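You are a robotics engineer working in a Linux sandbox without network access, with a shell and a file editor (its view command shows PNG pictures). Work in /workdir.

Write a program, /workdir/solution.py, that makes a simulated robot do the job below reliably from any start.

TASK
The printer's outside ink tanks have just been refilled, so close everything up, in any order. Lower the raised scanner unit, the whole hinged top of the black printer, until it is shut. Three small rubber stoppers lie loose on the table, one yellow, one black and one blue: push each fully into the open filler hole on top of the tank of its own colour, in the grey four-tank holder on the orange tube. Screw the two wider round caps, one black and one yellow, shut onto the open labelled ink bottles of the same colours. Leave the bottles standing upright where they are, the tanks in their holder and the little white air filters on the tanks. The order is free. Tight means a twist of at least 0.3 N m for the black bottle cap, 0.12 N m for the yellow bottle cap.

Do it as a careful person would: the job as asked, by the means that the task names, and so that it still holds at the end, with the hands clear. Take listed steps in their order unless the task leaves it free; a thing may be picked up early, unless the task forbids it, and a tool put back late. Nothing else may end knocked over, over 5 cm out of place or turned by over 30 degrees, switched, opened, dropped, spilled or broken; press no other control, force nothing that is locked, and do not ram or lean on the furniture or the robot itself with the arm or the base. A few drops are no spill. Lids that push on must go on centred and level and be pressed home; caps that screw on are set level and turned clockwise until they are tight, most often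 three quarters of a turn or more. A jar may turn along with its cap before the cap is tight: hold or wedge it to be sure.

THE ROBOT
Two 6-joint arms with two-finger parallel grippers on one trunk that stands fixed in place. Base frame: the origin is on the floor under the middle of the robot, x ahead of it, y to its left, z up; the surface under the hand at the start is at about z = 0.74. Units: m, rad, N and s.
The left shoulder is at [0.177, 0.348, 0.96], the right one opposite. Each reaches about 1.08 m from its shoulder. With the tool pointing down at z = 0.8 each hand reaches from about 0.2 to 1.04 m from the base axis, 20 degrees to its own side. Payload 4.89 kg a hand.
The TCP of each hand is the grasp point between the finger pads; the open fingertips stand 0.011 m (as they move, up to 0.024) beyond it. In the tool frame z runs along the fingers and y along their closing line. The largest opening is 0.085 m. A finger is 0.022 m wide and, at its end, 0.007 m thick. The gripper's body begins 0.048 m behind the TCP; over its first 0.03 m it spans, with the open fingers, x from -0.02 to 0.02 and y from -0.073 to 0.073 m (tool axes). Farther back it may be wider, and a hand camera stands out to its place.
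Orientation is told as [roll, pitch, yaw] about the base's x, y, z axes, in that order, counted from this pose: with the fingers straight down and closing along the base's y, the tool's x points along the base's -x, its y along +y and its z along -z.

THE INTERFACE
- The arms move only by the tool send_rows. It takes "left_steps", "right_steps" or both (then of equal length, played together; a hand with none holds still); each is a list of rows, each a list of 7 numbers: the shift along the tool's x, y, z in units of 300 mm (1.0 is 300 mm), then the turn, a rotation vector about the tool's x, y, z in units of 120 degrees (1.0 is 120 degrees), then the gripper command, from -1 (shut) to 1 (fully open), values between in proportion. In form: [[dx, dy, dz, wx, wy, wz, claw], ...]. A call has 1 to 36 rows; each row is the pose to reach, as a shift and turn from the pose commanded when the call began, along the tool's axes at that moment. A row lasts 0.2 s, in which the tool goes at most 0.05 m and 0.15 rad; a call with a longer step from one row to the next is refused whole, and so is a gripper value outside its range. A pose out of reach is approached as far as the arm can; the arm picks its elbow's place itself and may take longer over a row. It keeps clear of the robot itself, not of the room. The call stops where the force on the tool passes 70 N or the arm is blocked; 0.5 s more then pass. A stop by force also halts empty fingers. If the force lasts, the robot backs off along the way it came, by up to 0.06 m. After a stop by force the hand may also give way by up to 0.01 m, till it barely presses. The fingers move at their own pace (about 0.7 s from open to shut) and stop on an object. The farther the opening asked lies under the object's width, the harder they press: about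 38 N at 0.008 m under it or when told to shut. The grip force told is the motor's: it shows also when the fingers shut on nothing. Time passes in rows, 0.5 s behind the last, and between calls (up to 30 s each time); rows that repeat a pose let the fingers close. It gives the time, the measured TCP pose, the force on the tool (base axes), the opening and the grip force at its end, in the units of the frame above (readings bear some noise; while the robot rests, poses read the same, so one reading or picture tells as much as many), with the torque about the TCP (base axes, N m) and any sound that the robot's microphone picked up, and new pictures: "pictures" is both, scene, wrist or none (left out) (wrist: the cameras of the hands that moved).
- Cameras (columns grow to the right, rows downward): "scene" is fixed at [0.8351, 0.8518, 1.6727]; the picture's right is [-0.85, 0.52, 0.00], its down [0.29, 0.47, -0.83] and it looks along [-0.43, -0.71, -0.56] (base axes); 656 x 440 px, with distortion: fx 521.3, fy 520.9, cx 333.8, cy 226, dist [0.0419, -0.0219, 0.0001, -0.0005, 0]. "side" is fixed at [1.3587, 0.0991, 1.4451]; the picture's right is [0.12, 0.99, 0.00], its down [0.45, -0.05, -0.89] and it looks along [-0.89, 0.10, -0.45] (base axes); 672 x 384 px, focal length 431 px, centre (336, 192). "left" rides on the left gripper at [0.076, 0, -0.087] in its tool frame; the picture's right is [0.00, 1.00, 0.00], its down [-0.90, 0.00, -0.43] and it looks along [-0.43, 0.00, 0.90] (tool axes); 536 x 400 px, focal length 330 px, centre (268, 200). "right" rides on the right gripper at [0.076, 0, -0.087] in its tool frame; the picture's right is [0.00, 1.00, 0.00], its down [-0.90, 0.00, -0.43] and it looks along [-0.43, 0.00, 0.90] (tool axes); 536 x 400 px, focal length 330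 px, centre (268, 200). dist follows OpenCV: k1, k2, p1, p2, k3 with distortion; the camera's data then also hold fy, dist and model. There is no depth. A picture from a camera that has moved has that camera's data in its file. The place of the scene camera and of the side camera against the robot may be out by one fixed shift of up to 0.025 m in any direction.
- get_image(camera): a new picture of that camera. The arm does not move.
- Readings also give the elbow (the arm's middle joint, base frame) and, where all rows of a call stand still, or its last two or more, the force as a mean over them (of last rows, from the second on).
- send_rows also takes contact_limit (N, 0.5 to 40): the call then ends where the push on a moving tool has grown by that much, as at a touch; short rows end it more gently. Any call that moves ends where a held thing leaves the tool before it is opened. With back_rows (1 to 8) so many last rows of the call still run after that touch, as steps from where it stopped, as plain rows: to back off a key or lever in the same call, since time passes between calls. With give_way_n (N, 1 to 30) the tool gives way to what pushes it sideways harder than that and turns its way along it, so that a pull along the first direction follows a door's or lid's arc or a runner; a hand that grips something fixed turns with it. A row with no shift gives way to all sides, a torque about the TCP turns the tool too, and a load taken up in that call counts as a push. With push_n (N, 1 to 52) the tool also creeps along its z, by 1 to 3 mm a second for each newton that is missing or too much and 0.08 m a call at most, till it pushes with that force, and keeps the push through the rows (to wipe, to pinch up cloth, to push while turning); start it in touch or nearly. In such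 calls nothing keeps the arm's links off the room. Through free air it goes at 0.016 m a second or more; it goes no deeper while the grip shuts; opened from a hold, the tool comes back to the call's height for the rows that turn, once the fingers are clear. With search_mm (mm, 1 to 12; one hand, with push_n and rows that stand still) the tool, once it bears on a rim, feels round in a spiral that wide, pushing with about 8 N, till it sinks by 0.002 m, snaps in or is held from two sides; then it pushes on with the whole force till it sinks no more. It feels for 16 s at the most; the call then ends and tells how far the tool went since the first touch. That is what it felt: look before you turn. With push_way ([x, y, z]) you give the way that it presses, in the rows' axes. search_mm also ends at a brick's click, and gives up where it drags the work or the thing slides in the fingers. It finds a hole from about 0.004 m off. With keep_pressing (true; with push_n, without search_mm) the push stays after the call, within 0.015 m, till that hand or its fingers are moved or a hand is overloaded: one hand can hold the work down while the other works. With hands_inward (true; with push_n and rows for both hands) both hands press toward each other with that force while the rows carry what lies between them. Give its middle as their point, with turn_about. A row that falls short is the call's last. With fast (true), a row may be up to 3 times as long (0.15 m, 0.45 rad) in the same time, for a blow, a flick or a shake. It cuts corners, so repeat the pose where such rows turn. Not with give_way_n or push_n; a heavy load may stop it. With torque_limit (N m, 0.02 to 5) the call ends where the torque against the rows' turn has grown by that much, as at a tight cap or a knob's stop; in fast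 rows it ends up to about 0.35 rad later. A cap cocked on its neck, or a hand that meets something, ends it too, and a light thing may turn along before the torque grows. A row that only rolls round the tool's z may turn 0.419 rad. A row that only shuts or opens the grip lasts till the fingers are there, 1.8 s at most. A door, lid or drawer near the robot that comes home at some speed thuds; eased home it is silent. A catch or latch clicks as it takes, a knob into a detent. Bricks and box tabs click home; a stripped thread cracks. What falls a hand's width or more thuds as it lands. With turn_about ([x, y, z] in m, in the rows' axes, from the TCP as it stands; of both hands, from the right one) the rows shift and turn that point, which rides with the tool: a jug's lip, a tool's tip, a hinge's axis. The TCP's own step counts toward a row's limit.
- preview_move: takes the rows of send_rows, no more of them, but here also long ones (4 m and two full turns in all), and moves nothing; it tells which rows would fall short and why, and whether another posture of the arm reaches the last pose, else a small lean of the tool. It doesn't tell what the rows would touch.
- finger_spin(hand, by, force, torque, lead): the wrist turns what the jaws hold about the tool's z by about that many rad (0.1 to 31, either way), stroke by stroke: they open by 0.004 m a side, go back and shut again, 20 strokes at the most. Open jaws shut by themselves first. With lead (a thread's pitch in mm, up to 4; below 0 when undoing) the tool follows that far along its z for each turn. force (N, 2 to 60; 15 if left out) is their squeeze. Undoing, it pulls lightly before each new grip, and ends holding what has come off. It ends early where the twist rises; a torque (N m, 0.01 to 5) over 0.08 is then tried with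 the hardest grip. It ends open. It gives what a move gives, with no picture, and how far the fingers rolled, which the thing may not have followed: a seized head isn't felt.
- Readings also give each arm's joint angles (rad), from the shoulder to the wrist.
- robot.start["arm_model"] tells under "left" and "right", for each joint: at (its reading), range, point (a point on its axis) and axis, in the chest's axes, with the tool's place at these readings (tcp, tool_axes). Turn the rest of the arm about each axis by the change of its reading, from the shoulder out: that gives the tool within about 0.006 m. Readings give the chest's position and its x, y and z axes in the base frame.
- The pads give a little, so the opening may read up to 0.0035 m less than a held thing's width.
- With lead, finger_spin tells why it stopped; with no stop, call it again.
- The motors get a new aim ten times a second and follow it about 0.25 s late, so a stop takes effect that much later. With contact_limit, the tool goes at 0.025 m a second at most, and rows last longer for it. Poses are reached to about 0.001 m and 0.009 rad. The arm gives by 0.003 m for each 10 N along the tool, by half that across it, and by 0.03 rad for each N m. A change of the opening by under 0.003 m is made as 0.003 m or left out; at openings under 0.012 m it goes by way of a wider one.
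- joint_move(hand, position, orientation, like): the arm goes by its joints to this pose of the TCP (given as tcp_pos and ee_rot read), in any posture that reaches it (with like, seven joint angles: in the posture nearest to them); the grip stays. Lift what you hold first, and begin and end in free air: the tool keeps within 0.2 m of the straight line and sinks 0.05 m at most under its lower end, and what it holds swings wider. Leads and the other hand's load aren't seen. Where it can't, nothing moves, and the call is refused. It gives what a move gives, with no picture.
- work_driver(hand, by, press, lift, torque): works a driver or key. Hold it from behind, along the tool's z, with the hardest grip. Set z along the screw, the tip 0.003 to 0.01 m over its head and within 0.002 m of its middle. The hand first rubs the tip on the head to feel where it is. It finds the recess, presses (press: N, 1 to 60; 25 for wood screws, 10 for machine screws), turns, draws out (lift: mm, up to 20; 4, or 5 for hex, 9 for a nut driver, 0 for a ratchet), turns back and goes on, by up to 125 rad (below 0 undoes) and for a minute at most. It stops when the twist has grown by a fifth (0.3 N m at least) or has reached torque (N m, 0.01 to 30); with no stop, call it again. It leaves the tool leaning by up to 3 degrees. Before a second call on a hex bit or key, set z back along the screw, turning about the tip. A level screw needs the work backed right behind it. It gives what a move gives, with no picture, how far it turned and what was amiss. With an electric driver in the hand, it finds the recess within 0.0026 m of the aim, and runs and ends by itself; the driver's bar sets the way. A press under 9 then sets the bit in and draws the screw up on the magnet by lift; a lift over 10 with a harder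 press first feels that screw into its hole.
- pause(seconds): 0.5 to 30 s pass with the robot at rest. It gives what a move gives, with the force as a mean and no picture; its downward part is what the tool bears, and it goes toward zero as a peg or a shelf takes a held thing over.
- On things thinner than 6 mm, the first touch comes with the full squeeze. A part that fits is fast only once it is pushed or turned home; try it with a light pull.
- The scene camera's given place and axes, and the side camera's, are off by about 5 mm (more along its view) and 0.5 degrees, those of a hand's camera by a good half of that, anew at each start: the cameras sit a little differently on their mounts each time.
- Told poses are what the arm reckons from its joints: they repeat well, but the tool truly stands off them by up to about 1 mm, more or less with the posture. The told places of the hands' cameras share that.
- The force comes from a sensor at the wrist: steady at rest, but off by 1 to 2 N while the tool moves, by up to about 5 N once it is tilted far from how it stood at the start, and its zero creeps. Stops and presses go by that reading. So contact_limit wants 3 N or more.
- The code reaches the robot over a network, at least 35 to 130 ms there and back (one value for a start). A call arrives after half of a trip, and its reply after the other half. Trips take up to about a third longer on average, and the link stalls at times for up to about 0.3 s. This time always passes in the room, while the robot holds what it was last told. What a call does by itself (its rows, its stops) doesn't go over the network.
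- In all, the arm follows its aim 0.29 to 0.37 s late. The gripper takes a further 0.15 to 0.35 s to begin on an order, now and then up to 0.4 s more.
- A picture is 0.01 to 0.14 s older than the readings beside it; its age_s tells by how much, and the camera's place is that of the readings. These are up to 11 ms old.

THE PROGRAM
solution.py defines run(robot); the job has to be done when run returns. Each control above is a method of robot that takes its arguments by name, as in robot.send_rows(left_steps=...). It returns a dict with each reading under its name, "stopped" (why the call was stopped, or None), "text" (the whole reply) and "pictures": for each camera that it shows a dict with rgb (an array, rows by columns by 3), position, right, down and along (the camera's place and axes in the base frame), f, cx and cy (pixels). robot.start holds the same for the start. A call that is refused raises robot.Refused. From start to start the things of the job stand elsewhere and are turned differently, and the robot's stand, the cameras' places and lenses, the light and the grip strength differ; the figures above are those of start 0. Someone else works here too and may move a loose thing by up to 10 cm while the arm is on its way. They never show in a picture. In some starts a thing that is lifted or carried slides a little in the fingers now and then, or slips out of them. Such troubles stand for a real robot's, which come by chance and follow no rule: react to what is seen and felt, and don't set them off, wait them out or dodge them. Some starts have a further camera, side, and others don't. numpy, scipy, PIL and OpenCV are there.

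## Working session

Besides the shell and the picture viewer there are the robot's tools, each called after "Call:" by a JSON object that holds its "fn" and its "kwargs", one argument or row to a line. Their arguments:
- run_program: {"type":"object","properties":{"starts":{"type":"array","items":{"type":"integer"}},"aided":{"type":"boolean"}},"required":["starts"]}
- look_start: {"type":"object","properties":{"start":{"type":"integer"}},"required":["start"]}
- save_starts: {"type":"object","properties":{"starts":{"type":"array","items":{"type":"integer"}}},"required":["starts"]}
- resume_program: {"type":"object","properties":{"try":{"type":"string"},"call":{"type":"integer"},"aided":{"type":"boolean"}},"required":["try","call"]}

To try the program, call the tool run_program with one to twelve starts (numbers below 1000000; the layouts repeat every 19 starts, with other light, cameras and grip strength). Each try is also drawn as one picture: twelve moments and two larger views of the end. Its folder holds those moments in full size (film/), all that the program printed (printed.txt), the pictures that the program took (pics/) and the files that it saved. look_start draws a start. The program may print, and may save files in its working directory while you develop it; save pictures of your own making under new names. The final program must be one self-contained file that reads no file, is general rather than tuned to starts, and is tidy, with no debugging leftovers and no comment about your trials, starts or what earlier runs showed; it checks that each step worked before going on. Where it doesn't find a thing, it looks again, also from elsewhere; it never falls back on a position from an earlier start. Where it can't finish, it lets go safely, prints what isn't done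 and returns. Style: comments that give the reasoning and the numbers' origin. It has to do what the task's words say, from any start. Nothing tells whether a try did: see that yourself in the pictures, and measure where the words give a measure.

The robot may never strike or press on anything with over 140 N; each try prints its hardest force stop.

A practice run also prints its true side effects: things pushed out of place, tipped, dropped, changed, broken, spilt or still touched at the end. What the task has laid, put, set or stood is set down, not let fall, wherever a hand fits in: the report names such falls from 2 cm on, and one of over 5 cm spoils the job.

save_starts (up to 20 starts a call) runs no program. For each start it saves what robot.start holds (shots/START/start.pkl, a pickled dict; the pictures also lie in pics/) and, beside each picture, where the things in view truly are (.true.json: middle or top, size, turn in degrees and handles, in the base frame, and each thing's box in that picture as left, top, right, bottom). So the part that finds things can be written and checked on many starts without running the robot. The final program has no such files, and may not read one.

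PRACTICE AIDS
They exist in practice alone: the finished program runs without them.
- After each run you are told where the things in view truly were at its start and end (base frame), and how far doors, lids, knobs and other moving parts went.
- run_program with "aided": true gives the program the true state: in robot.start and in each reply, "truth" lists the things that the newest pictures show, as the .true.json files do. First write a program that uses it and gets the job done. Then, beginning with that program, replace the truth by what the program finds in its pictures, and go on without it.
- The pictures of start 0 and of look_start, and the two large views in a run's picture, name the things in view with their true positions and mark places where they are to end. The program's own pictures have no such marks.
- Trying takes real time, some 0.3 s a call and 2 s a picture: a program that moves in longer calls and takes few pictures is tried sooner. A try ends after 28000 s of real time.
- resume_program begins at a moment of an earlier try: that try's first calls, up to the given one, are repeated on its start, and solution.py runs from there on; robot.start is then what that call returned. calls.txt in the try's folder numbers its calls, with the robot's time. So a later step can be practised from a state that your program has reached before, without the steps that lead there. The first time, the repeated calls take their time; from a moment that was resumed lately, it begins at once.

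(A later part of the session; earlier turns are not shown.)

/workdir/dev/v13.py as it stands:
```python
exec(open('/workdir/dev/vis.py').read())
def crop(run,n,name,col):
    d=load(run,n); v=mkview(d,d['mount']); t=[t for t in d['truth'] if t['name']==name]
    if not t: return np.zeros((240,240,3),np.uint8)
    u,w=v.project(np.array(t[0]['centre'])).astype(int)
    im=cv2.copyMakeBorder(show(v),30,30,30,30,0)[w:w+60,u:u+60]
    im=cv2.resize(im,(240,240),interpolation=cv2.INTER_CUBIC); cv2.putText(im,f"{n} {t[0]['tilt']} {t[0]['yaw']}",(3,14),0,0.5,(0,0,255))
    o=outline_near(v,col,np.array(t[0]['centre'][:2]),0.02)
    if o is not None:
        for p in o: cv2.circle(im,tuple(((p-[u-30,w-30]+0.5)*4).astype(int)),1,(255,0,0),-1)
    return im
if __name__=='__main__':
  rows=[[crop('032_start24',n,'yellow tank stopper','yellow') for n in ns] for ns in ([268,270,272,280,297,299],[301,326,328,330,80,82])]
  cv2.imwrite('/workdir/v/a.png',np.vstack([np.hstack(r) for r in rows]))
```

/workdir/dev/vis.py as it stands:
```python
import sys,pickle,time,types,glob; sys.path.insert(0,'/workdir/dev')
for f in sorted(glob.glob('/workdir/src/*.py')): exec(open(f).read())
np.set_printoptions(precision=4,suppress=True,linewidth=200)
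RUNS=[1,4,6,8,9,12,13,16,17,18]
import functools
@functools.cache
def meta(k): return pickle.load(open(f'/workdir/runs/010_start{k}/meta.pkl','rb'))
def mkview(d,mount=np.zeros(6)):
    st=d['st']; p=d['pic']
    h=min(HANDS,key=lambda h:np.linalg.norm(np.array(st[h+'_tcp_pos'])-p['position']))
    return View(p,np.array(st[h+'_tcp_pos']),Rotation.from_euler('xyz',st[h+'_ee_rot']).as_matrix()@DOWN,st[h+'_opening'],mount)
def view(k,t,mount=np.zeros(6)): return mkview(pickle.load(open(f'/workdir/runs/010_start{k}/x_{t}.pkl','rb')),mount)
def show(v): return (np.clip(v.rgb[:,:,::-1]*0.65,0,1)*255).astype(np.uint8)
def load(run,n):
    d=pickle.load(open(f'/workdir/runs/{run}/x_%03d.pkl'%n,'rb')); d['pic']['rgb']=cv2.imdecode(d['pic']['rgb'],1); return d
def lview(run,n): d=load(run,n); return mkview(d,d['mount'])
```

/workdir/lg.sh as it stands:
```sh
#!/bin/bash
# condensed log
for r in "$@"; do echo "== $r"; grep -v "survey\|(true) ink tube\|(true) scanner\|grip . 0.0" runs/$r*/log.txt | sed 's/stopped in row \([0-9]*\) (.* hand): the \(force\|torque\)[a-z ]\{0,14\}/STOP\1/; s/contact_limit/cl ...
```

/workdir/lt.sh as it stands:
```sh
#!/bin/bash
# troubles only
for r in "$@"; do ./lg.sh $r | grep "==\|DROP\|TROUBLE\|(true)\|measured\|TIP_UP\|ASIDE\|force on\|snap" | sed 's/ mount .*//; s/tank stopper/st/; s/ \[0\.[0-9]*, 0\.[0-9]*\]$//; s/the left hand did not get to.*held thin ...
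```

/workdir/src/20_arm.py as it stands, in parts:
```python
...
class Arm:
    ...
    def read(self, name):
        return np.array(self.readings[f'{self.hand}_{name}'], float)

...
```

```bash
cd /workdir && ./lt.sh 038_start39 038_start40 038_start42 | grep -v "TROUBLE slip\|TIP_UP"
```

```text
== 038_start39
 37.0 #24 measured left cyan stopper [0.3305, -0.0999] err [0.5, 0.1] angle -48 tilt 0
 53.0 #37 DROP at row 5 of 12 [ 0.4684 -0.1016 0.8875]
 60.3 #42 (true) cyan st [0.518, -0.18, 0.749] tilt 50
 87.7 #57 measured left black stopper [0.3906, -0.1598] err [0.6, 0.2] angle -140 tilt 0
 104.7 #69 DROP at row 1 of 10 [ 0.3872 -0.1627 0.88 ]
 111.2 #74 (true) black st [0.147, -0.084, 0.055] tilt 51
 174.7 #109 measured left yellow stopper [0.3707, -0.0298] err [0.7, 0.2] angle 132 tilt 0
 194.1 #122 TROUBLE the yellow stopper has slipped
 194.1 #122 DROP at row 1 of 3 [ 0.3674 -0.0264 0.883 ]
 266.5 #165 measured left cyan stopper [0.5185, -0.1805] err [0.5, -0.5] angle -70 tilt 50
 300.4 #177 (true) cyan st [0.384, 0.038, 0.748] tilt 0
 314.6 #187 measured left cyan stopper [0.3844, 0.0379] err [0.4, -0.1] angle -43 tilt 0
 345.6 #200 TROUBLE the cyan stopper has slipped
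 345.6 #200 DROP at row 1 of 3 [0.3877 0.0348 0.8829]
 350.0 #204 (true) cyan st [0.392, 0.037, 0.748] tilt 0
 422.4 #246 TROUBLE the black stopper is not where it was seen
 497.3 #290 measured left yellow stopper [0.3681, -0.0292] err [1.1, -0.2] angle 124 tilt 0
 522.4 #302 DROP at row 1 of 11 [ 0.3656 -0.0255 0.88 ]
 528.7 #307 (true) yellow st [0.337, -0.082, 0.749] tilt 50
 598.6 #348 measured left cyan stopper [0.3923, 0.0368] err [0.3, -0.2] angle -50 tilt 0
 626.7 #362 (true) cyan st [0.553, -0.102, 0.87] tilt 1
 629.6 #364 l {'push_n': 15} [ 0.5563 -0.1065 0.8499] yaw 0.79 F [-1.2 0.5 14.8] Tz 0.02 op 0.0041 heard: snap
 637.1 #370 TROUBLE the left hand has no free way to [0.54 0.464 0.9 ]
 640.3 #372 (true) cyan st [0.553, -0.102, 0.825] tilt 0
 710.1 #413 measured left yellow stopper [0.3375, -0.0814] err [0.5, 0.6] angle 34 tilt 50
 748.0 #426 (true) yellow st [0.379, -0.006, 0.748] tilt 0
 762.0 #436 measured left yellow stopper [0.3799, -0.0058] err [0.9, 0.2] angle 81 tilt 0
 791.2 #450 (true) yellow st [0.507, -0.059, 0.871] tilt 1
 794.1 #452 l {'push_n': 15} [ 0.506 -0.0535 0.8498] yaw 0.78 F [-1.6 2. 13.1] Tz 0.01 op 0.0041 heard: snap
 803.9 #460 (true) yellow st [0.508, -0.059, 0.825] tilt 0
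 824.8 #474 TROUBLE the black stopper is not where it was seen
 901.2 #519 TROUBLE the black stopper is not where it was seen
 977.2 #564 TROUBLE what was taken for the black stopper has another shape
== 038_start40
 37.4 #24 measured left cyan stopper [0.3806, -0.1] err [0.6, 0.0] angle -48 tilt 0
 54.2 #37 DROP at row 7 of 12 [ 0.5624 -0.1036 0.8912]
 62.4 #42 (true) cyan st [0.557, -0.101, 0.825] tilt 0
 128.5 #77 measured left black stopper [0.4405, -0.16] err [0.5, 0.0] angle -139 tilt 0
 145.4 #89 DROP at row 3 of 10 [ 0.4766 -0.1439 0.885 ]
 152.6 #94 (true) black st [0.422, -0.172, 0.748] tilt 0
 217.6 #129 measured left yellow stopper [0.4206, -0.0298] err [0.6, 0.2] angle 130 tilt 0
 231.6 #141 MOVE_ASIDE yellow stopper left
 255.1 #153 (true) yellow st [0.43, -0.091, 0.748] tilt 0
 269.7 #163 measured left yellow stopper [0.4307, -0.0909] err [0.7, 0.1] angle -161 tilt 0
 302.9 #176 DROP at row 1 of 13 [ 0.4265 -0.0924 0.88 ]
 356.4 #208 TROUBLE the cyan stopper is not to be seen
 438.0 #252 measured left black stopper [0.4229, -0.1723] err [0.9, -0.3] angle -159 tilt 0
 468.6 #265 DROP at row 1 of 10 [ 0.4509 -0.1552 0.88 ]
 475.4 #270 (true) black st [0.356, -0.131, 0.749] tilt 50
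 547.9 #311 measured left yellow stopper [0.432, -0.0916] err [1.0, -0.6] angle -162 tilt 0
 573.5 #323 DROP at row 7 of 13 [ 0.5126 -0.0667 0.89 ]
 581.4 #328 (true) yellow st [0.494, -0.034, 0.746] tilt 141
 627.4 #355 TROUBLE the cyan stopper is not to be seen
 708.1 #399 measured left black stopper [0.357, -0.131] err [1.0, -0.0] angle 11 tilt 50
 746.8 #412 (true) black st [0.419, -0.107, 0.748] tilt 0
 761.4 #422 measured left black stopper [0.4194, -0.1068] err [0.4, 0.2] angle 52 tilt 0
 796.2 #437 (true) black st [0.558, -0.102, 0.869] tilt 2
 844.6 #470 TROUBLE the black stopper does not go into its hole
 859.2 #477 (true) black st [0.428, -0.104, 0.748] tilt 0
 940.8 #524 measured left yellow stopper [0.4955, -0.0335] err [1.5, 0.5] angle 105 tilt 145
 965.9 #533 TROUBLE the yellow stopper is no longer where it was
1016.8 #563 TROUBLE the cyan stopper is not to be seen
1097.1 #607 measured left black stopper [0.4287, -0.1046] err [0.7, -0.6] angle 98 tilt 0
1133.9 #622 (true) black st [0.558, -0.102, 0.869] tilt 2
1182.1 #655 TROUBLE the black stopper does not go into its hole
1194.0 #662 (true) yellow st [0.497, -0.035, 0.745] tilt 145
1194.0 #662 (true) black st [0.398, -0.094, 0.748] tilt 0
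1276.0 #709 measured left yellow stopper [0.4968, -0.0349] err [-0.2, 0.1] angle 137 tilt 145
1315.1 #723 (true) yellow st [0.434, -0.151, 0.745] tilt 145
1329.9 #733 measured left yellow stopper [0.4353, -0.1514] err [1.3, -0.4] angle -25 tilt 145
1365.9 #745 (true) yellow st [0.431, 0.219, 0.748] tilt 0
1380.6 #755 measured left yellow stopper [0.4318, 0.2194] err [0.8, 0.4] angle 29 tilt 0
1410.8 #767 TROUBLE the fingers did not get hold of the yellow stopper
1461.0 #797 TROUBLE the cyan stopper is not to be seen
1542.1 #841 measured left black stopper [0.3983, -0.0944] err [0.3, -0.4] angle -87 tilt 0
1573.5 #856 (true) black st [0.558, -0.101, 0.87] tilt 2
1621.8 #889 TROUBLE the black stopper does not go into its hole
1633.6 #896 (true) black st [0.427, -0.113, 0.748] tilt 0
1704.1 #936 measured left yellow stopper [0.4341, 0.2205] err [1.1, 0.5] angle 79 tilt 0
1735.5 #950 (true) yellow st [0.556, -0.055, 0.869] tilt 0
1738.5 #952 l {'push_n': 15} [ 0.5555 -0.0531 0.8497] yaw 0.76 F [-3.5 -1.8 14.2] Tz -0.01 op 0.004 heard: snap
1746.9 #958 TROUBLE the cyan stopper is not to be seen
1749.8 #960 (true) yellow st [0.559, -0.056, 0.825] tilt 0
1822.8 #1001 measured left black stopper [0.4274, -0.113] err [0.4, -0.0] angle -91 tilt 0
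1852.3 #1015 (true) black st [0.557, -0.1, 0.87] tilt 1
1900.5 #1048 TROUBLE the black stopper does not go into its hole
== 038_start42
 39.0 #24 measured left cyan stopper [0.28, -0.0497] err [-0.0, 0.3] angle -47 tilt 0
 55.7 #37 DROP at row 2 of 12 [ 0.3526 -0.0484 0.8819]
 62.4 #42 (true) cyan st [0.536, -0.169, 0.749] tilt 50
 128.8 #77 measured left black stopper [0.3399, -0.1098] err [-0.1, 0.2] angle -130 tilt 0
 145.9 #89 DROP at row 1 of 10 [ 0.337 -0.1133 0.88 ]
 152.4 #94 (true) black st [0.132, -0.217, 0.009] tilt 50 [-0.006, 0.024]
 216.4 #129 measured left yellow stopper [0.3199, 0.0198] err [-0.1, -0.2] angle 132 tilt 0
 236.2 #142 DROP at row 3 of 11 [0.3562 0.0156 0.8843]
 243.3 #147 (true) yellow st [0.224, 0.126, 0.749] tilt 99
 288.4 #174 TROUBLE the cyan stopper is not to be seen
 370.6 #219 TROUBLE what was taken for the black stopper has another shape
 453.3 #263 measured left yellow stopper [0.2252, 0.1262] err [1.2, 0.2] angle -18 tilt 90
 490.8 #276 (true) yellow st [0.321, -0.006, 0.749] tilt 50
 505.3 #286 measured left yellow stopper [0.3211, -0.0062] err [0.1, -0.2] angle -108 tilt 50
 538.6 #298 (true) yellow st [0.321, -0.006, 0.748] tilt 0
 553.1 #308 measured left yellow stopper [0.3215, -0.0061] err [0.5, -0.1] angle 82 tilt 0
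 579.5 #320 DROP at row 7 of 11 [ 0.4355 -0.0033 0.8929]
 587.2 #325 (true) yellow st [0.37, 0.071, 0.749] tilt 50
 632.1 #352 TROUBLE the cyan stopper is not to be seen
 713.5 #397 TROUBLE the black stopper is not where it was seen
 789.8 #441 measured left yellow stopper [0.37, 0.0708] err [0.0, -0.2] angle -17 tilt 50
 823.1 #454 (true) yellow st [0.326, -0.001, 0.749] tilt 50
 837.4 #464 measured left yellow stopper [0.3257, -0.001] err [-0.3, -0.0] angle 169 tilt 50
 874.9 #477 (true) yellow st [0.322, -0.007, 0.748] tilt 0
 889.2 #487 measured left yellow stopper [0.3222, -0.0065] err [0.2, 0.5] angle -179 tilt 0
 918.9 #501 (true) yellow st [0.458, -0.006, 0.871] tilt 0
 921.9 #503 l {'push_n': 15} [ 0.4546 -0.0044 0.8497] yaw 0.79 F [-1.8 0.8 15. ] Tz 0.0 op 0.004 heard: snap
 930.3 #509 TROUBLE the cyan stopper is not to be seen
 933.0 #511 (true) yellow st [0.459, -0.008, 0.825] tilt 0
 986.5 #540 TROUBLE the left hand did not get to [0.49 0.521 0.9 ]: None
 989.8 #541 TROUBLE the left hand did not get to [0.33 0.13 1.24]: None
 989.8 #541 TROUBLE the left hand cannot get to [0.33 0.13 1.24]
 989.8 #541 TROUBLE the left hand cannot get to [0.33 0.13 1.24]
 989.8 #541 TROUBLE the left hand cannot get to [0.33 0.13 1.24]
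```

```bash
cd /workdir && tail -22 runs/038_start42/log.txt | cut -c1-420; python - <<'EOF'
exec(open('/workdir/dev/v13.py').read().split("if __name__")[0])
R='038_start41'
ns=sorted(int(f[-7:-4]) for f in glob.glob(f'runs/{R}/x_*'))
rows=[np.hstack([crop(R,n,'yellow tank stopper','yellow') for n in [n for n in ns if n<=end][-6:]]) for end in (269,592,867)]
cv2.imwrite('/workdir/v/a.png',np.vstack(rows))
EOF
grep -B8 "measured left yellow" runs/038_start41/log.txt | grep "fit 6\|fit 5" | tail -8;  awk '$2=="#269" || $2=="#867"' runs/038_start41/log.txt | cut -c1-100
```

```text
 929.2 #508      l {'contact_limit': 25} [ 0.4554 -0.0048  0.8561] yaw 0.79 F [-2.7  2.2 22.3] Tz -0.01 op 0.0 
 930.3 #509 survey {'cyan tank': [0.0, -0.4], 'yellow bottle': [0.0, 3.0], 'black bottle': [2.0, -2.0], 'yellow cap': [-0.4, 4.0], 'black cap': [-0.3, 1.7], 'black stopper': [358.5, 738.7]} 0.002
 930.3 #509 PLUG  cyan
 930.3 #509 TROUBLE the cyan stopper is not to be seen
 930.3 #509 RECOVER 
 933.0 #511    (true) yellow tank stopper [0.459, -0.008, 0.825] tilt 0 [0.816, 0.833]
 942.4 #518 doubt 4 ['black bottle', 'black cap', 'black stopper', 'black tank', 'cyan tank', 'magenta tank', 'yellow bottle', 'yellow cap', 'yellow tank']
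 959.4 #528 doubt 8 ['black bottle', 'black cap', 'black stopper', 'black tank', 'cyan tank', 'magenta tank', 'yellow bottle', 'yellow cap', 'yellow tank']
 978.0 #538 doubt 12 ['black bottle', 'black cap', 'black stopper', 'black tank', 'cyan tank', 'magenta tank', 'yellow bottle', 'yellow cap', 'yellow tank']
 978.0 #538 survey {'cyan tank': [3.3, -0.3], 'yellow bottle': [0.0, 3.0], 'black bottle': [2.0, -2.0], 'yellow cap': [-0.3, 4.0], 'black cap': [-0.3, 1.8], 'black stopper': [358.1, 738.4]} 0.0
 978.0 #538 PLUG  black
 986.5 #540 TROUBLE the left hand did not get to [0.49  0.521 0.9  ]: None
 986.5 #540 RECOVER 
 989.8 #541 TROUBLE the left hand did not get to [0.33 0.13 1.24]: None
 989.8 #541 RECOVER 
 989.8 #541 TROUBLE the left hand cannot get to [0.33 0.13 1.24]
 989.8 #541 RECOVER 
 989.8 #541 TROUBLE the left hand cannot get to [0.33 0.13 1.24]
 989.8 #541 RECOVER 
 989.8 #541 TROUBLE the left hand cannot get to [0.33 0.13 1.24]
 989.8 #541 RECOVER 
 989.8 #541 end; real 1593 s, cpu 174 s, 199 pictures
1578.6 #867   fit 6 cost 8.38 miss 0.95 shift [0.7, 6.5] angle -91
1578.6 #867   fit 6 cost 8.64 miss 0.94 shift [-0.3, 5.1] angle -5
1578.6 #867   fit 6 cost 8.84 miss 1.01 shift [-0.2, 5.2] angle -8
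1578.6 #867   fit 6 cost 8.89 miss 0.88 shift [-0.2, 4.9] angle -5
1578.6 #867   fit 6 cost 7.95 miss 0.70 shift [0.7, 4.8] angle -32
1578.6 #867   fit 6 cost 7.49 miss 0.69 shift [0.8, 5.6] angle -51
1578.6 #867   fit 6 cost 7.85 miss 0.69 shift [0.6, 5.9] angle -56
1578.6 #867   fit 6 cost 8.58 miss 0.85 shift [0.4, 6.2] angle -61
 469.0 #269   fit 6 cost 7.55 miss 0.66 shift [0.1, -1.7] angle 150
 469.0 #269   fit 6 cost 8.29 miss 0.70 shift [-0.3, -1.2] angle -52
 469.0 #269   fit 6 cost 9.19 miss 0.94 shift [-0.4, -0.6] angle -70
 469.0 #269   fit 6 cost 8.96 miss 0.93 shift [-1.7, -0.9] angle -7
 469.0 #269   fit 6 cost 8.54 miss 0.75 shift [-1.3, -1.0] angle -20
 469.0 #269   fit 6 cost 7.95 miss 0.72 shift [-1.0, -1.0] angle -27
 469.0 #269   fit 6 cost 7.76 miss 0.73 shift [-0.6, -1.0] angle -41
 469.0 #269   fit 6 cost 8.06 miss 0.78 shift [-0.3, -0.8] angle -60
 469.0 #269   fit 6 cost 9.69 miss 0.98 shift [-0.1, -0.5] angle -80
 469.0 #269   fit 6 cost 9.63 miss 1.00 shift [0.6, -0.0] angle -122
 469.0 #269   fit 6 cost 9.26 miss 0.85 shift [0.8, -0.2] angle -127
 469.0 #269 measured left yellow stopper [0.2572, 0.1027] err [1.2, -1.3] angle 150 tilt 0 mount [1.
1578.6 #867   fit 6 cost 7.11 miss 0.67 shift [1.3, 4.8] angle 129
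1578.6 #867   fit 6 cost 8.00 miss 0.87 shift [1.6, 4.6] angle 163
1578.6 #867   fit 6 cost 9.64 miss 1.07 shift [1.2, 4.6] angle 128
1578.6 #867   fit 6 cost 8.38 miss 0.95 shift [0.7, 6.5] angle -91
1578.6 #867   fit 6 cost 8.64 miss 0.94 shift [-0.3, 5.1] angle -5
1578.6 #867   fit 6 cost 8.84 miss 1.01 shift [-0.2, 5.2] angle -8
1578.6 #867   fit 6 cost 8.89 miss 0.88 shift [-0.2, 4.9] angle -5
1578.6 #867   fit 6 cost 7.95 miss 0.70 shift [0.7, 4.8] angle -32
1578.6 #867   fit 6 cost 7.49 miss 0.69 shift [0.8, 5.6] angle -51
1578.6 #867   fit 6 cost 7.85 miss 0.69 shift [0.6, 5.9] angle -56
1578.6 #867   fit 6 cost 8.58 miss 0.85 shift [0.4, 6.2] angle -61
1578.6 #867 measured left yellow stopper [0.3313, 0.0048] err [1.3, -1.2] angle 129 tilt 0 mount [1.
```

View /workdir/v/a.png

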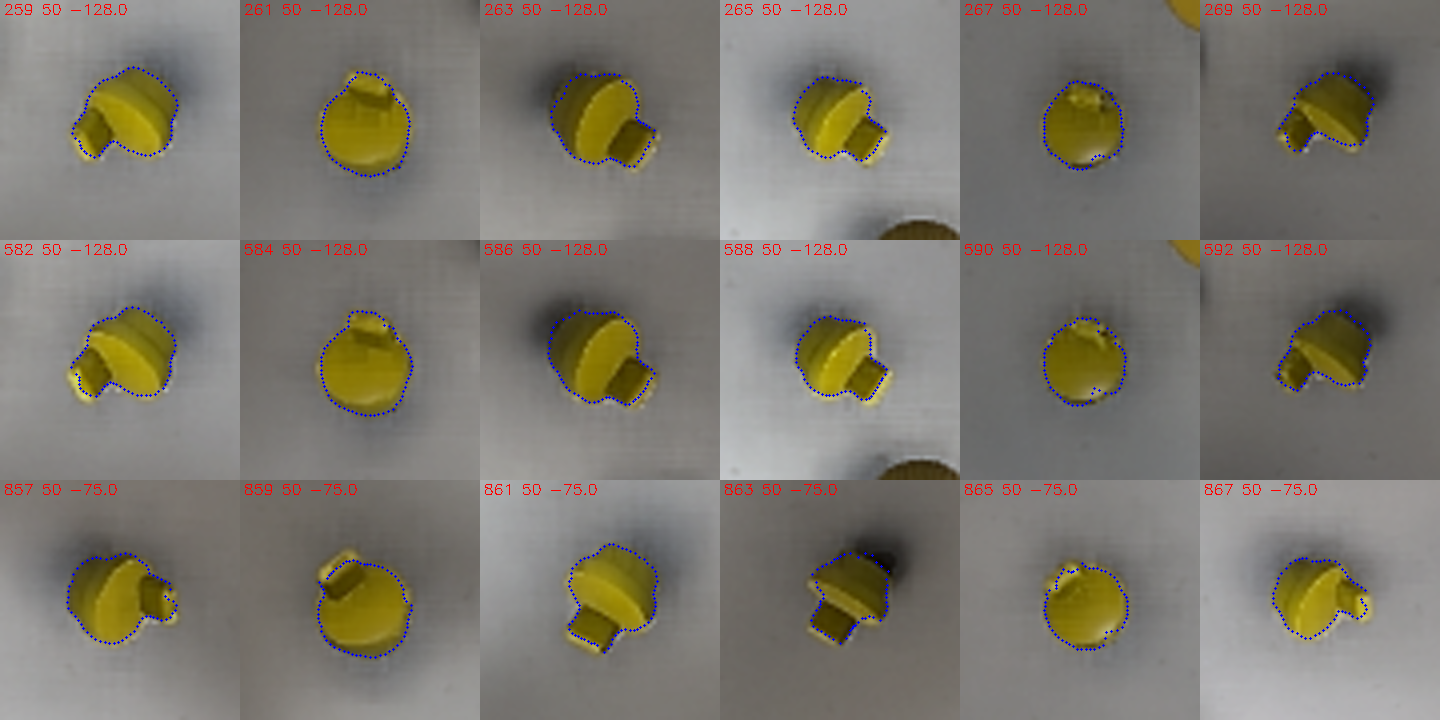

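```bash
cd /workdir && wc -l src/*.py && cat src/05_head.py src/10_body.py src/20_arm.py
```

```text
   74 src/05_head.py
  140 src/10_body.py
  147 src/20_arm.py
  144 src/30_desk.py
   75 src/40_view.py
  306 src/50_find.py
  568 src/60_job.py
 1454 total
"""Close up a refilled printer: three tank stoppers, two bottle caps and the scanner unit.

Everything is found with the hand cameras, first roughly from high up and then to about a millimetre
from three sides close by. The last millimetre is found by touch.
  - A stopper is taken by its tab, pushed into its tank until it snaps, and pressed home from above.
  - A cap is set level on its neck, then turned until the wanted twist is read while the other hand
    holds the bottle.
  - The scanner unit is pressed down along its hinge's arc until it bears the hand.
A step whose check fails is left for later: the hands are emptied, the desk is surveyed afresh, and a
part that has fallen over is stood up again. Units are m, rad, N and s, in the robot's base frame.
"""
import collections
import itertools

import cv2
import numpy as np
from scipy import ndimage
from scipy.optimize import least_squares
from scipy.spatial.transform import Rotation

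# ---- The robot, from its description.
HANDS = ('left', 'right')
UP = np.array([0.0, 0.0, 1.0])
DOWN = np.diag([-1.0, 1.0, -1.0])        # the tool's axes (columns) at roll = pitch = yaw = 0
LENS = np.array([0.076, 0.0, -0.087])    # a hand camera's place in the tool frame
WIDE = 0.085                             # the largest opening
FINGERTIP = 0.024                        # how far nearly shut fingertips stand beyond the TCP
HALF_FINGER = 0.011                      # half a finger's width
TABLE = 0.74

# ---- The parts, from their sizes. Heights count from the table. A *_GRIP is the TCP's height in that
# grasp, a *_WIDTH the opening that it reads, and an *_OPEN the opening with which the fingers come and go.
# A stopper is a plug under an 18 mm flange, whose top is 8.7 mm high and bears a tab 7.8 mm high.
TAB_OFFSET = 0.0045                      # from the stopper's axis
TAB_GRIP, TAB_WIDTH, TAB_OPEN = 0.0337, 0.0037, 0.016   # the fingertips 1 mm over the flange
FLANGE_GRIP, FLANGE_WIDTH, FLANGE_OPEN = 0.0275, 0.0175, 0.03
STOPPER_RISE = 0.0765                    # how much higher it stands in its tank than on the table
STOPPER_PLAY = 0.001                     # from this far off its plug still finds the hole
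# A cap is 24 mm wide and 16 mm high.
CAP_GRIP, CAP_WIDTH, CAP_OPEN = 0.0265, 0.0235, 0.036   # the fingertips 2.5 mm over its rim
CAP_RISE = 0.110                         # how much higher it stands when tight than on the table
CAP_PLAY = 0.0006                        # between its wall and the neck
HALF_UP = TABLE + 0.008                  # the height of a loose stopper's or cap's middle
SIDE_GRIPS = {'cap': (CAP_GRIP, CAP_OPEN, CAP_WIDTH), 'stopper': (FLANGE_GRIP, FLANGE_OPEN, FLANGE_WIDTH)}
# The ways (tilt, roll) in which they can lie. A stopper rests on its plug, on its tab and the far edge of
# its flange, on that edge alone, or on plug and flange like a cone, which rolls.
RESTS = {'cap': np.radians([(0, 0), (90, 0)]),
         'stopper': np.radians([(0, 0), (145, 0), (90, 180)] + [(50, roll) for roll in range(0, 360, 45)])}
# A bottle is 41 mm wide, and is held just under its shoulder, where the hand stays off the table.
BOTTLE_GRIP, BOTTLE_WIDTH, BOTTLE_OPEN = 0.062, 0.0405, 0.07
BOTTLE_INK, TANK_INK = 0.07, 0.045       # the heights at which their ink is looked for
# The four tanks stand in a square, in these corners of the holder's own frame. The blue ink is cyan.
TANK_SPACING = 0.0445
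TANK_CORNERS = {'black': (-1, -1), 'yellow': (-1, 1), 'cyan': (1, -1), 'magenta': (1, 1)}
TANKS = [f'{colour} tank' for colour in TANK_CORNERS]
# The scanner unit turns about a hinge along the printer's back. The maker's name on its front is
# this wide, lies this far from the hinge, and stands at this angle over it when the unit is shut.
HINGE_HEIGHT = TABLE + 0.146
NAME_WIDTH, NAME_RADIUS, NAME_ANGLE = 0.045, 0.329, 0.11

# ---- The way of working.
LOOK = TABLE + 0.16                      # the TCP's height for close views: 0.8 mm a pixel on the table
CARRY = TABLE + 0.18                     # a held part then passes 20 mm over the bottles,
OVER_TANKS = TABLE + 0.155               # and a stopper 20 mm over the filters
VANTAGES = ((0.33, (0.13, 0.40)), (0.27, (0.0, 0.24)), (0.42, (0.06, 0.5)))   # x, and each hand's two y
YAWS = np.radians(sorted(range(-165, 181, 15), key=abs))                      # the least turned first
TWIST = {'black': 0.45, 'yellow': 0.2}   # the 0.3 and 0.12 N m asked for, and half as much again or more
STROKE = 1.7                             # of the turning hand; its camera then stays off the holding arm
TIP_LEAN = np.radians(62)                # as far as a hand can lie over before its body meets the table
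OPEN_END = {'black': 0.48, 'yellow': 0.72}   # halfway between the evenness of a cap's open end and its top


class Trouble(Exception):
    """A step did not work; the text says what was seen or felt."""


# ---- Geometry

def turn(vector):
    """Rotation matrix (or matrices) of a rotation vector."""
    return Rotation.from_rotvec(vector).as_matrix()


def turn_of(matrix):
    """Rotation vector of a rotation matrix (or of several)."""
    return Rotation.from_matrix(matrix).as_rotvec()


def heading(angle):
    """The level unit vector at this angle from the base's x."""
    return np.array([np.cos(angle), np.sin(angle), 0.0])


def tool_axes(yaw, lean=0.0):
    """Fingers down, closing along a level line; a positive lean swings the fingertips
    about that line toward heading(yaw), which takes the camera under the gripper."""
    return turn(yaw * UP) @ turn([0.0, -lean, 0.0]) @ DOWN


def at(place, z):
    """The point at height z over a place on the table."""
    return np.array([place[0], place[1], z])


def tips_down(lean):
    """How far the lowest corner of leaning fingertips hangs under the TCP."""
    return FINGERTIP * np.cos(lean) + HALF_FINGER * abs(np.sin(lean))


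def gripper_balls(opening):
    """The gripper as balls (x, y, z, radius) in the tool frame: fingers, their links, palm, camera and body."""
    half = opening / 2
    tip = FINGERTIP - 0.013 * np.clip((opening - 0.034) / 0.051, 0, 1) ** 1.3   # wide fingers swing back
    balls = []
    for side in (-1, 1):
        for x in (-0.007, 0.007):
            balls += [(x, side * (half + 0.004), tip - back, 0.004) for back in (0.004, 0.011)]
            balls += [(x * 0.7, side * (half + 0.0065), tip - back, 0.0065) for back in (0.02, 0.03, 0.04)]
        for x in (-0.009, 0.009):
            for k in np.linspace(0, 1, 5):
                balls.append((x, side * ((half + 0.016) * (1 - k) + 0.057 * k), (tip - 0.052) * (1 - k) - 0.075 * k, 0.012))
        balls += [(0.0, side * 0.02, -0.07, 0.022), (-0.041, side * 0.009, -0.099, 0.017)]
        balls += [(x, side * 0.007, -0.099, 0.02) for x in (0.072, 0.088)]
    balls += [(0.0, 0.0, -0.07, 0.022), (0.05, 0.0, -0.11, 0.02)]
    balls += [(0.0, 0.0, z, 0.039) for z in (-0.11, -0.13, -0.15)]
    return np.array(balls)


class Chain:
    """One arm's kinematics, from robot.start["arm_model"]; every method takes many postures at once."""
    USED = [0, 1, 3, 4, 5, 6]   # the third of the seven readings is no joint on this arm

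    def __init__(self, start, hand):
        model = start['arm_model'][hand]
        chest, axes = np.array(start['chest position']), np.array(start['chest axes'])
        self.zero = np.array(model['at'])[self.USED]
        self.limits = np.array(model['range'])[self.USED]
        self.points = chest + np.array(model['point'])[self.USED] @ axes
        self.axes = np.array(model['axis'])[self.USED] @ axes
        self.axes /= np.linalg.norm(self.axes, axis=1, keepdims=True)
        self.tcp = chest + np.array(model['tcp']) @ axes
        self.tool = Rotation.from_matrix((np.array(model['tool_axes']) @ axes).T).as_matrix()
        self.roll_sign = np.sign(self.axes[5] @ self.tool[:, 2])   # the arms are mirror images

    def forward(self, q):
        """TCP, tool axes, joint points and joint axes."""
        q = np.atleast_2d(q)
        rot, shift = np.tile(np.eye(3), (len(q), 1, 1)), np.zeros((len(q), 3))
        points, axes = [], []
        for i in range(6):
            points.append(rot @ self.points[i] + shift)
            axes.append(rot @ self.axes[i])
            rot = rot @ turn(np.outer(q[:, i] - self.zero[i], self.axes[i]))
            shift = points[-1] - rot @ self.points[i]
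        return rot @ self.tcp + shift, rot @ self.tool, np.stack(points, 1), np.stack(axes, 1)

    def inverse(self, places, tools):
        """Joint angles for these poses with the elbow up and the wrist unflipped, as the arm starts,
        and for each the room that is left to the nearest limit (rad, below 0: out of reach)."""
        places, tools = np.reshape(places, (-1, 3)), np.reshape(tools, (-1, 3, 3))
        n = max(len(places), len(tools))
        places, tools = np.broadcast_to(places, (n, 3)), np.broadcast_to(tools, (n, 3, 3))
        # Newton's method, begun with the arm half stretched toward the place and the tool's roll about right.
        q = np.tile([0.0, 0.1, 1.7, 1.8, np.pi / 2, 0.0], (n, 1))
        way = places - self.points[0]
        q[:, 0] = np.arctan2(way[:, 1], way[:, 0]) * self.axes[0, 2]
        _, rot, _, axes = self.forward(q)
        q[:, 5] = np.sum(turn_of(tools @ rot.transpose(0, 2, 1)) * axes[:, 5], 1)
        for _ in range(40):
            tcp, rot, points, axes = self.forward(q)
            miss = np.c_[places - tcp, 0.3 * turn_of(tools @ rot.transpose(0, 2, 1))]
            if np.abs(miss).max() < 1e-4:
                break
            jac = np.concatenate([np.cross(axes, tcp[:, None] - points), 0.3 * axes], 2)
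            step = np.linalg.solve(jac @ jac.transpose(0, 2, 1) + 1e-4 * np.eye(6), jac @ miss[..., None])[..., 0]
            q += step * np.minimum(1, 0.4 / (np.abs(step).max(1, keepdims=True) + 1e-9))
        q[:, 5] = (q[:, 5] + np.pi) % (2 * np.pi) - np.pi
        room = np.minimum(q - self.limits[:, 0], self.limits[:, 1] - q).min(1)
        # A straight elbow or wrist is a limit too, as the arm cannot follow rows there, and so is a
        # wrist folded so far that the camera nears the forearm.
        room = np.min([room, q[:, 2] - 0.25, q[:, 4] - 0.25, 2.58 - q[:, 4]], 0)
        return q, np.where(np.abs(miss).max(1) < 1e-3, room, -1.0)

    def balls(self, q, opening):
        """The arm and its gripper as balls: middles (postures, balls, 3) and radii. The first 8 are the
        upper arm; from the 22nd on they are wrist and gripper."""
        tcp, rot, p, _ = self.forward(q)
        side = p[:, 1] - p[:, 0]   # the upper arm runs beside the forearm, offset as the shoulder is
        elbow = p[:, 2] + 0.95 * side
        tubes = [(p[:, 1], elbow, 0.06, 8), (elbow, p[:, 2], 0.06, 3), (p[:, 2], p[:, 3], 0.045, 10),
                 (p[:, 3] - 0.15 * side, p[:, 4], 0.045, 4), (1.2 * p[:, 4] - 0.2 * p[:, 5], p[:, 5], 0.045, 4),
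                 (p[:, 5] - 0.02 * rot[:, :, 2], tcp - 0.17 * rot[:, :, 2], 0.045, 4)]
        middles = [a + (b - a) * k for a, b, _, n in tubes for k in np.linspace(0, 1, n)]
        radii = [r for _, _, r, n in tubes for _ in range(n)]
        hand = gripper_balls(opening)
        hand_middles = tcp[:, None] + hand[:, :3] @ rot.transpose(0, 2, 1)
        return np.concatenate([np.stack(middles, 1), hand_middles], 1), np.r_[radii, hand[:, 3]]


def gap_to_posts(middles, radii, posts):
    """Least gap of each posture's balls to upright cylinders (x, y, radius, top)."""
    gap = np.full(len(middles), np.inf)
    for x, y, radius, top in posts:
        out = np.hypot(middles[..., 0] - x, middles[..., 1] - y) - radius
        over = middles[..., 2] - top
        away = np.hypot(np.maximum(out, 0), np.maximum(over, 0)) + np.minimum(np.maximum(out, over), 0)
        gap = np.minimum(gap, (away - radii).min(1))
    return gap


def gap_between(middles, radii, others, other_radii):
    """Least gap of each posture's balls to one set of other balls."""
    square = (middles ** 2).sum(2)[..., None] + (others ** 2).sum(1) - 2 * middles @ others.T
    return (np.sqrt(np.maximum(square, 0)) - radii[:, None] - other_radii).min((1, 2))


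# ---- Moving

class Arm:
    """One arm: its readings, its commanded pose, and moves given in the base frame."""
    ROW_SHIFT, ROW_TURN, ROW_ROLL = 0.045, 0.135, 0.375   # a tenth under what a row may do

    def __init__(self, robot, hand, readings):
        self.robot, self.hand, self.readings = robot, hand, readings
        self.side = 1 if hand == 'left' else -1
        self.home = np.array([0.42, 0.48 * self.side, TABLE + 0.6])
        self.chain = Chain(robot.start, hand)
        self.aim_place, self.aim_tool = self.place, self.tool
        self.aim_opening = self.opening
        self.load = None    # what it carries: its name, the TCP's height over its foot, the opening to let go
        self.refused = []   # postures that it did not reach or in which a grasp failed; further plans avoid them

    def read(self, name):
        return np.array(self.readings[f'{self.hand}_{name}'], float)

    place = property(lambda self: self.read('tcp_pos'))
    tool = property(lambda self: Rotation.from_euler('xyz', self.read('ee_rot')).as_matrix() @ DOWN)
    force = property(lambda self: self.read('wrist_force'))
    torque = property(lambda self: self.read('wrist_torque'))
    opening = property(lambda self: float(self.read('opening')))
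    joints = property(lambda self: self.read('joint angles')[Chain.USED])

    def balls(self):
        """The room that the arm takes up now."""
        middles, radii = self.chain.balls(self.joints, self.opening)
        return middles[0], radii

    def balls_at(self, poses, opening):
        """The room that the arm takes up in all of these poses together."""
        q = self.chain.inverse([pose[0] for pose in poses], [pose[1] for pose in poses])[0]
        middles, radii = self.chain.balls(q, opening)
        return middles.reshape(-1, 3), np.tile(radii, len(poses))

    def follow(self, poses, opening=None, **options):
        """Play these poses as rows. Returns why the arm stopped early, or None."""
        if opening is not None:
            self.aim_opening = opening
        claw = min(1.0, self.aim_opening / WIDE * 2 - 1)
        while poses:
            # A call has 36 rows at most, and stays under a half turn, where a rotation vector flips.
            part = list(itertools.takewhile(lambda pose: np.linalg.norm(turn_of(self.aim_tool.T @ pose[1])) < 2.7, poses[:36]))
            poses = poses[len(part):]
            rows = [[*map(float, self.aim_tool.T @ (place - self.aim_place) / 0.3),
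                     *map(float, turn_of(self.aim_tool.T @ tool) / np.radians(120)), float(claw)]
                    for place, tool in part]
            reply = self.robot.send_rows(**{f'{self.hand}_steps': rows}, **options)
            self.readings.update(reply)
            self.aim_place, self.aim_tool = part[-1]
            # After a stop or a push the robot counts on from where the tool is, not from the last row.
            if reply['stopped'] or 'push_n' in options or np.linalg.norm(self.place - self.aim_place) > 0.012:
                self.aim_place, self.aim_tool = self.place, self.tool
            if reply['stopped']:
                return reply['stopped']
        return None

    def line(self, place, tool, shift=ROW_SHIFT, start=None):
        """Poses, a row apart, on the straight way from the commanded pose (or from start)."""
        place0, tool0 = start or (self.aim_place, self.aim_tool)
        swing = turn_of(tool @ tool0.T)
        count = int(max(np.linalg.norm(place - place0) / shift, np.linalg.norm(swing) / self.ROW_TURN)) + 1
        return [(place0 + (place - place0) * k, turn(swing * k) @ tool0) for k in np.arange(1, count + 1) / count]

    def move(self, place=None, tool=None, shift=ROW_SHIFT, rest=0, **options):
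        """Go straight, then stand for `rest` rows, over which the force is read as a mean."""
        poses = self.line(self.aim_place if place is None else np.asarray(place, float),
                          self.aim_tool if tool is None else tool, shift)
        return self.follow(poses + poses[-1:] * rest, **options)

    def steer(self, place, **options):
        """Move in free air by what is missing from the measured place, not from the commanded one."""
        self.aim_place = self.place
        return self.move(place, **options)

    def lift(self, z):
        """Go straight up to this height, unless the tool is higher already."""
        if self.place[2] < z - 0.005:
            self.move(at(self.aim_place, z))

    def lower(self, z, force):
        """Go straight down to this height; True if something stops the tool with that force first."""
        return bool(self.move(at(self.aim_place, z), contact_limit=force))

    def push(self, force, rows):
        """Creep along the fingers until they push with this force, for so many rows.
        Unlike a stop at a touch, this never springs back, which would lift what a part has just snapped into."""
        self.follow([(self.aim_place, self.aim_tool)] * rows, push_n=force)

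    def probe(self, over, force, floor):
        """Rise from whatever the tool bears on, come sideways to a point in free air, and push from there
        until something snaps, or the tool sinks no more or is under the floor. Returns its height then."""
        if self.place[2] < over[2] - 0.002:
            # The arm has given by 3 mm for each 10 N, and rises that much less than it is told.
            self.move(at(self.aim_place, over[2] + 0.0003 * force))
        self.steer(over)
        for _ in range(8):
            before = self.place[2]
            self.push(force, 6)
            if self.heard('snap') or not floor < self.place[2] < before - 0.0005:
                break
        return self.place[2]

    def guesses(self, middle, play, count):
        """Points round a middle at which to probe with a held thing that has this much play. Each is the
        likeliest that is left, given where the tool stood when the probes before it landed on the rim."""
        # Pictures and poses are good to 0.9 mm, but a thing can also slide along the pads, which is the tool's x.
        x, y = np.mgrid[-8:8.1:0.2, -4:4.1:0.2]
        chance = np.exp(-(np.hypot(x, y) / 0.9) ** 2 / 2) + 0.04 * np.exp(-np.hypot(x / 3, y / 1.2) ** 2 / 2)
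        points = middle + 0.001 * np.dstack([x, y]) @ self.aim_tool[:, :2].T
        for _ in range(count):
            guess = points[np.unravel_index(ndimage.gaussian_filter(chance, play / 2 / 0.0002).argmax(), chance.shape)]
            yield guess
            # No place is ruled out for good, since each probe may nudge the work a little.
            for tried, share in ((guess, 0.3), (self.place, 0.85)):
                chance *= 1 - share * np.exp(-(np.linalg.norm((points - tried)[..., :2], axis=2) / play) ** 4)

    def grip(self, opening):
        """Drive the fingers to this opening and return the one that they reach."""
        self.move(opening=opening)
        return self.opening

    def sweep(self, start, end, shift=ROW_SHIFT):
        """Poses on a straight line whose turning is taken from the joints' own way between the two
        postures, so that the wrist turns the way round that its limits allow."""
        q = self.chain.inverse([start[0], end[0]], [start[1], end[1]])[0]
        fine = np.linspace(0, 1, 41)
        tools = self.chain.forward(q[0] + np.outer(fine, q[1] - q[0]))[1]
        rate = np.linalg.norm(turn_of(tools[1:] @ tools[:-1].transpose(0, 2, 1)), axis=1).max() * 40
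        if np.allclose(start[0], end[0], atol=1e-6) and np.allclose(start[1][:, 2], end[1][:, 2], atol=1e-6):
            short = turn_of(start[1].T @ end[1])[2]
            roll = short + 2 * np.pi * round(((q[1, 5] - q[0, 5]) * self.chain.roll_sign - short) / (2 * np.pi))
            count = int(abs(roll) / self.ROW_ROLL) + 1
            return [(end[0], start[1] @ turn(roll * k / count * UP)) for k in range(1, count + 1)]
        count = int(max(np.linalg.norm(end[0] - start[0]) / shift, rate / self.ROW_TURN)) + 1
        steps = np.arange(1, count + 1) / count
        tools = self.chain.forward(q[0] + np.outer(steps, q[1] - q[0]))[1]
        poses = [(start[0] + (end[0] - start[0]) * k, tool) for k, tool in zip(steps, tools)]
        return poses[:-1] + [end]

    def heard(self, sound):
        """Whether the microphone picked this sound up during the last call."""
        return any(sound in line for line in self.readings['text'].splitlines() if 'heard' in line)
```

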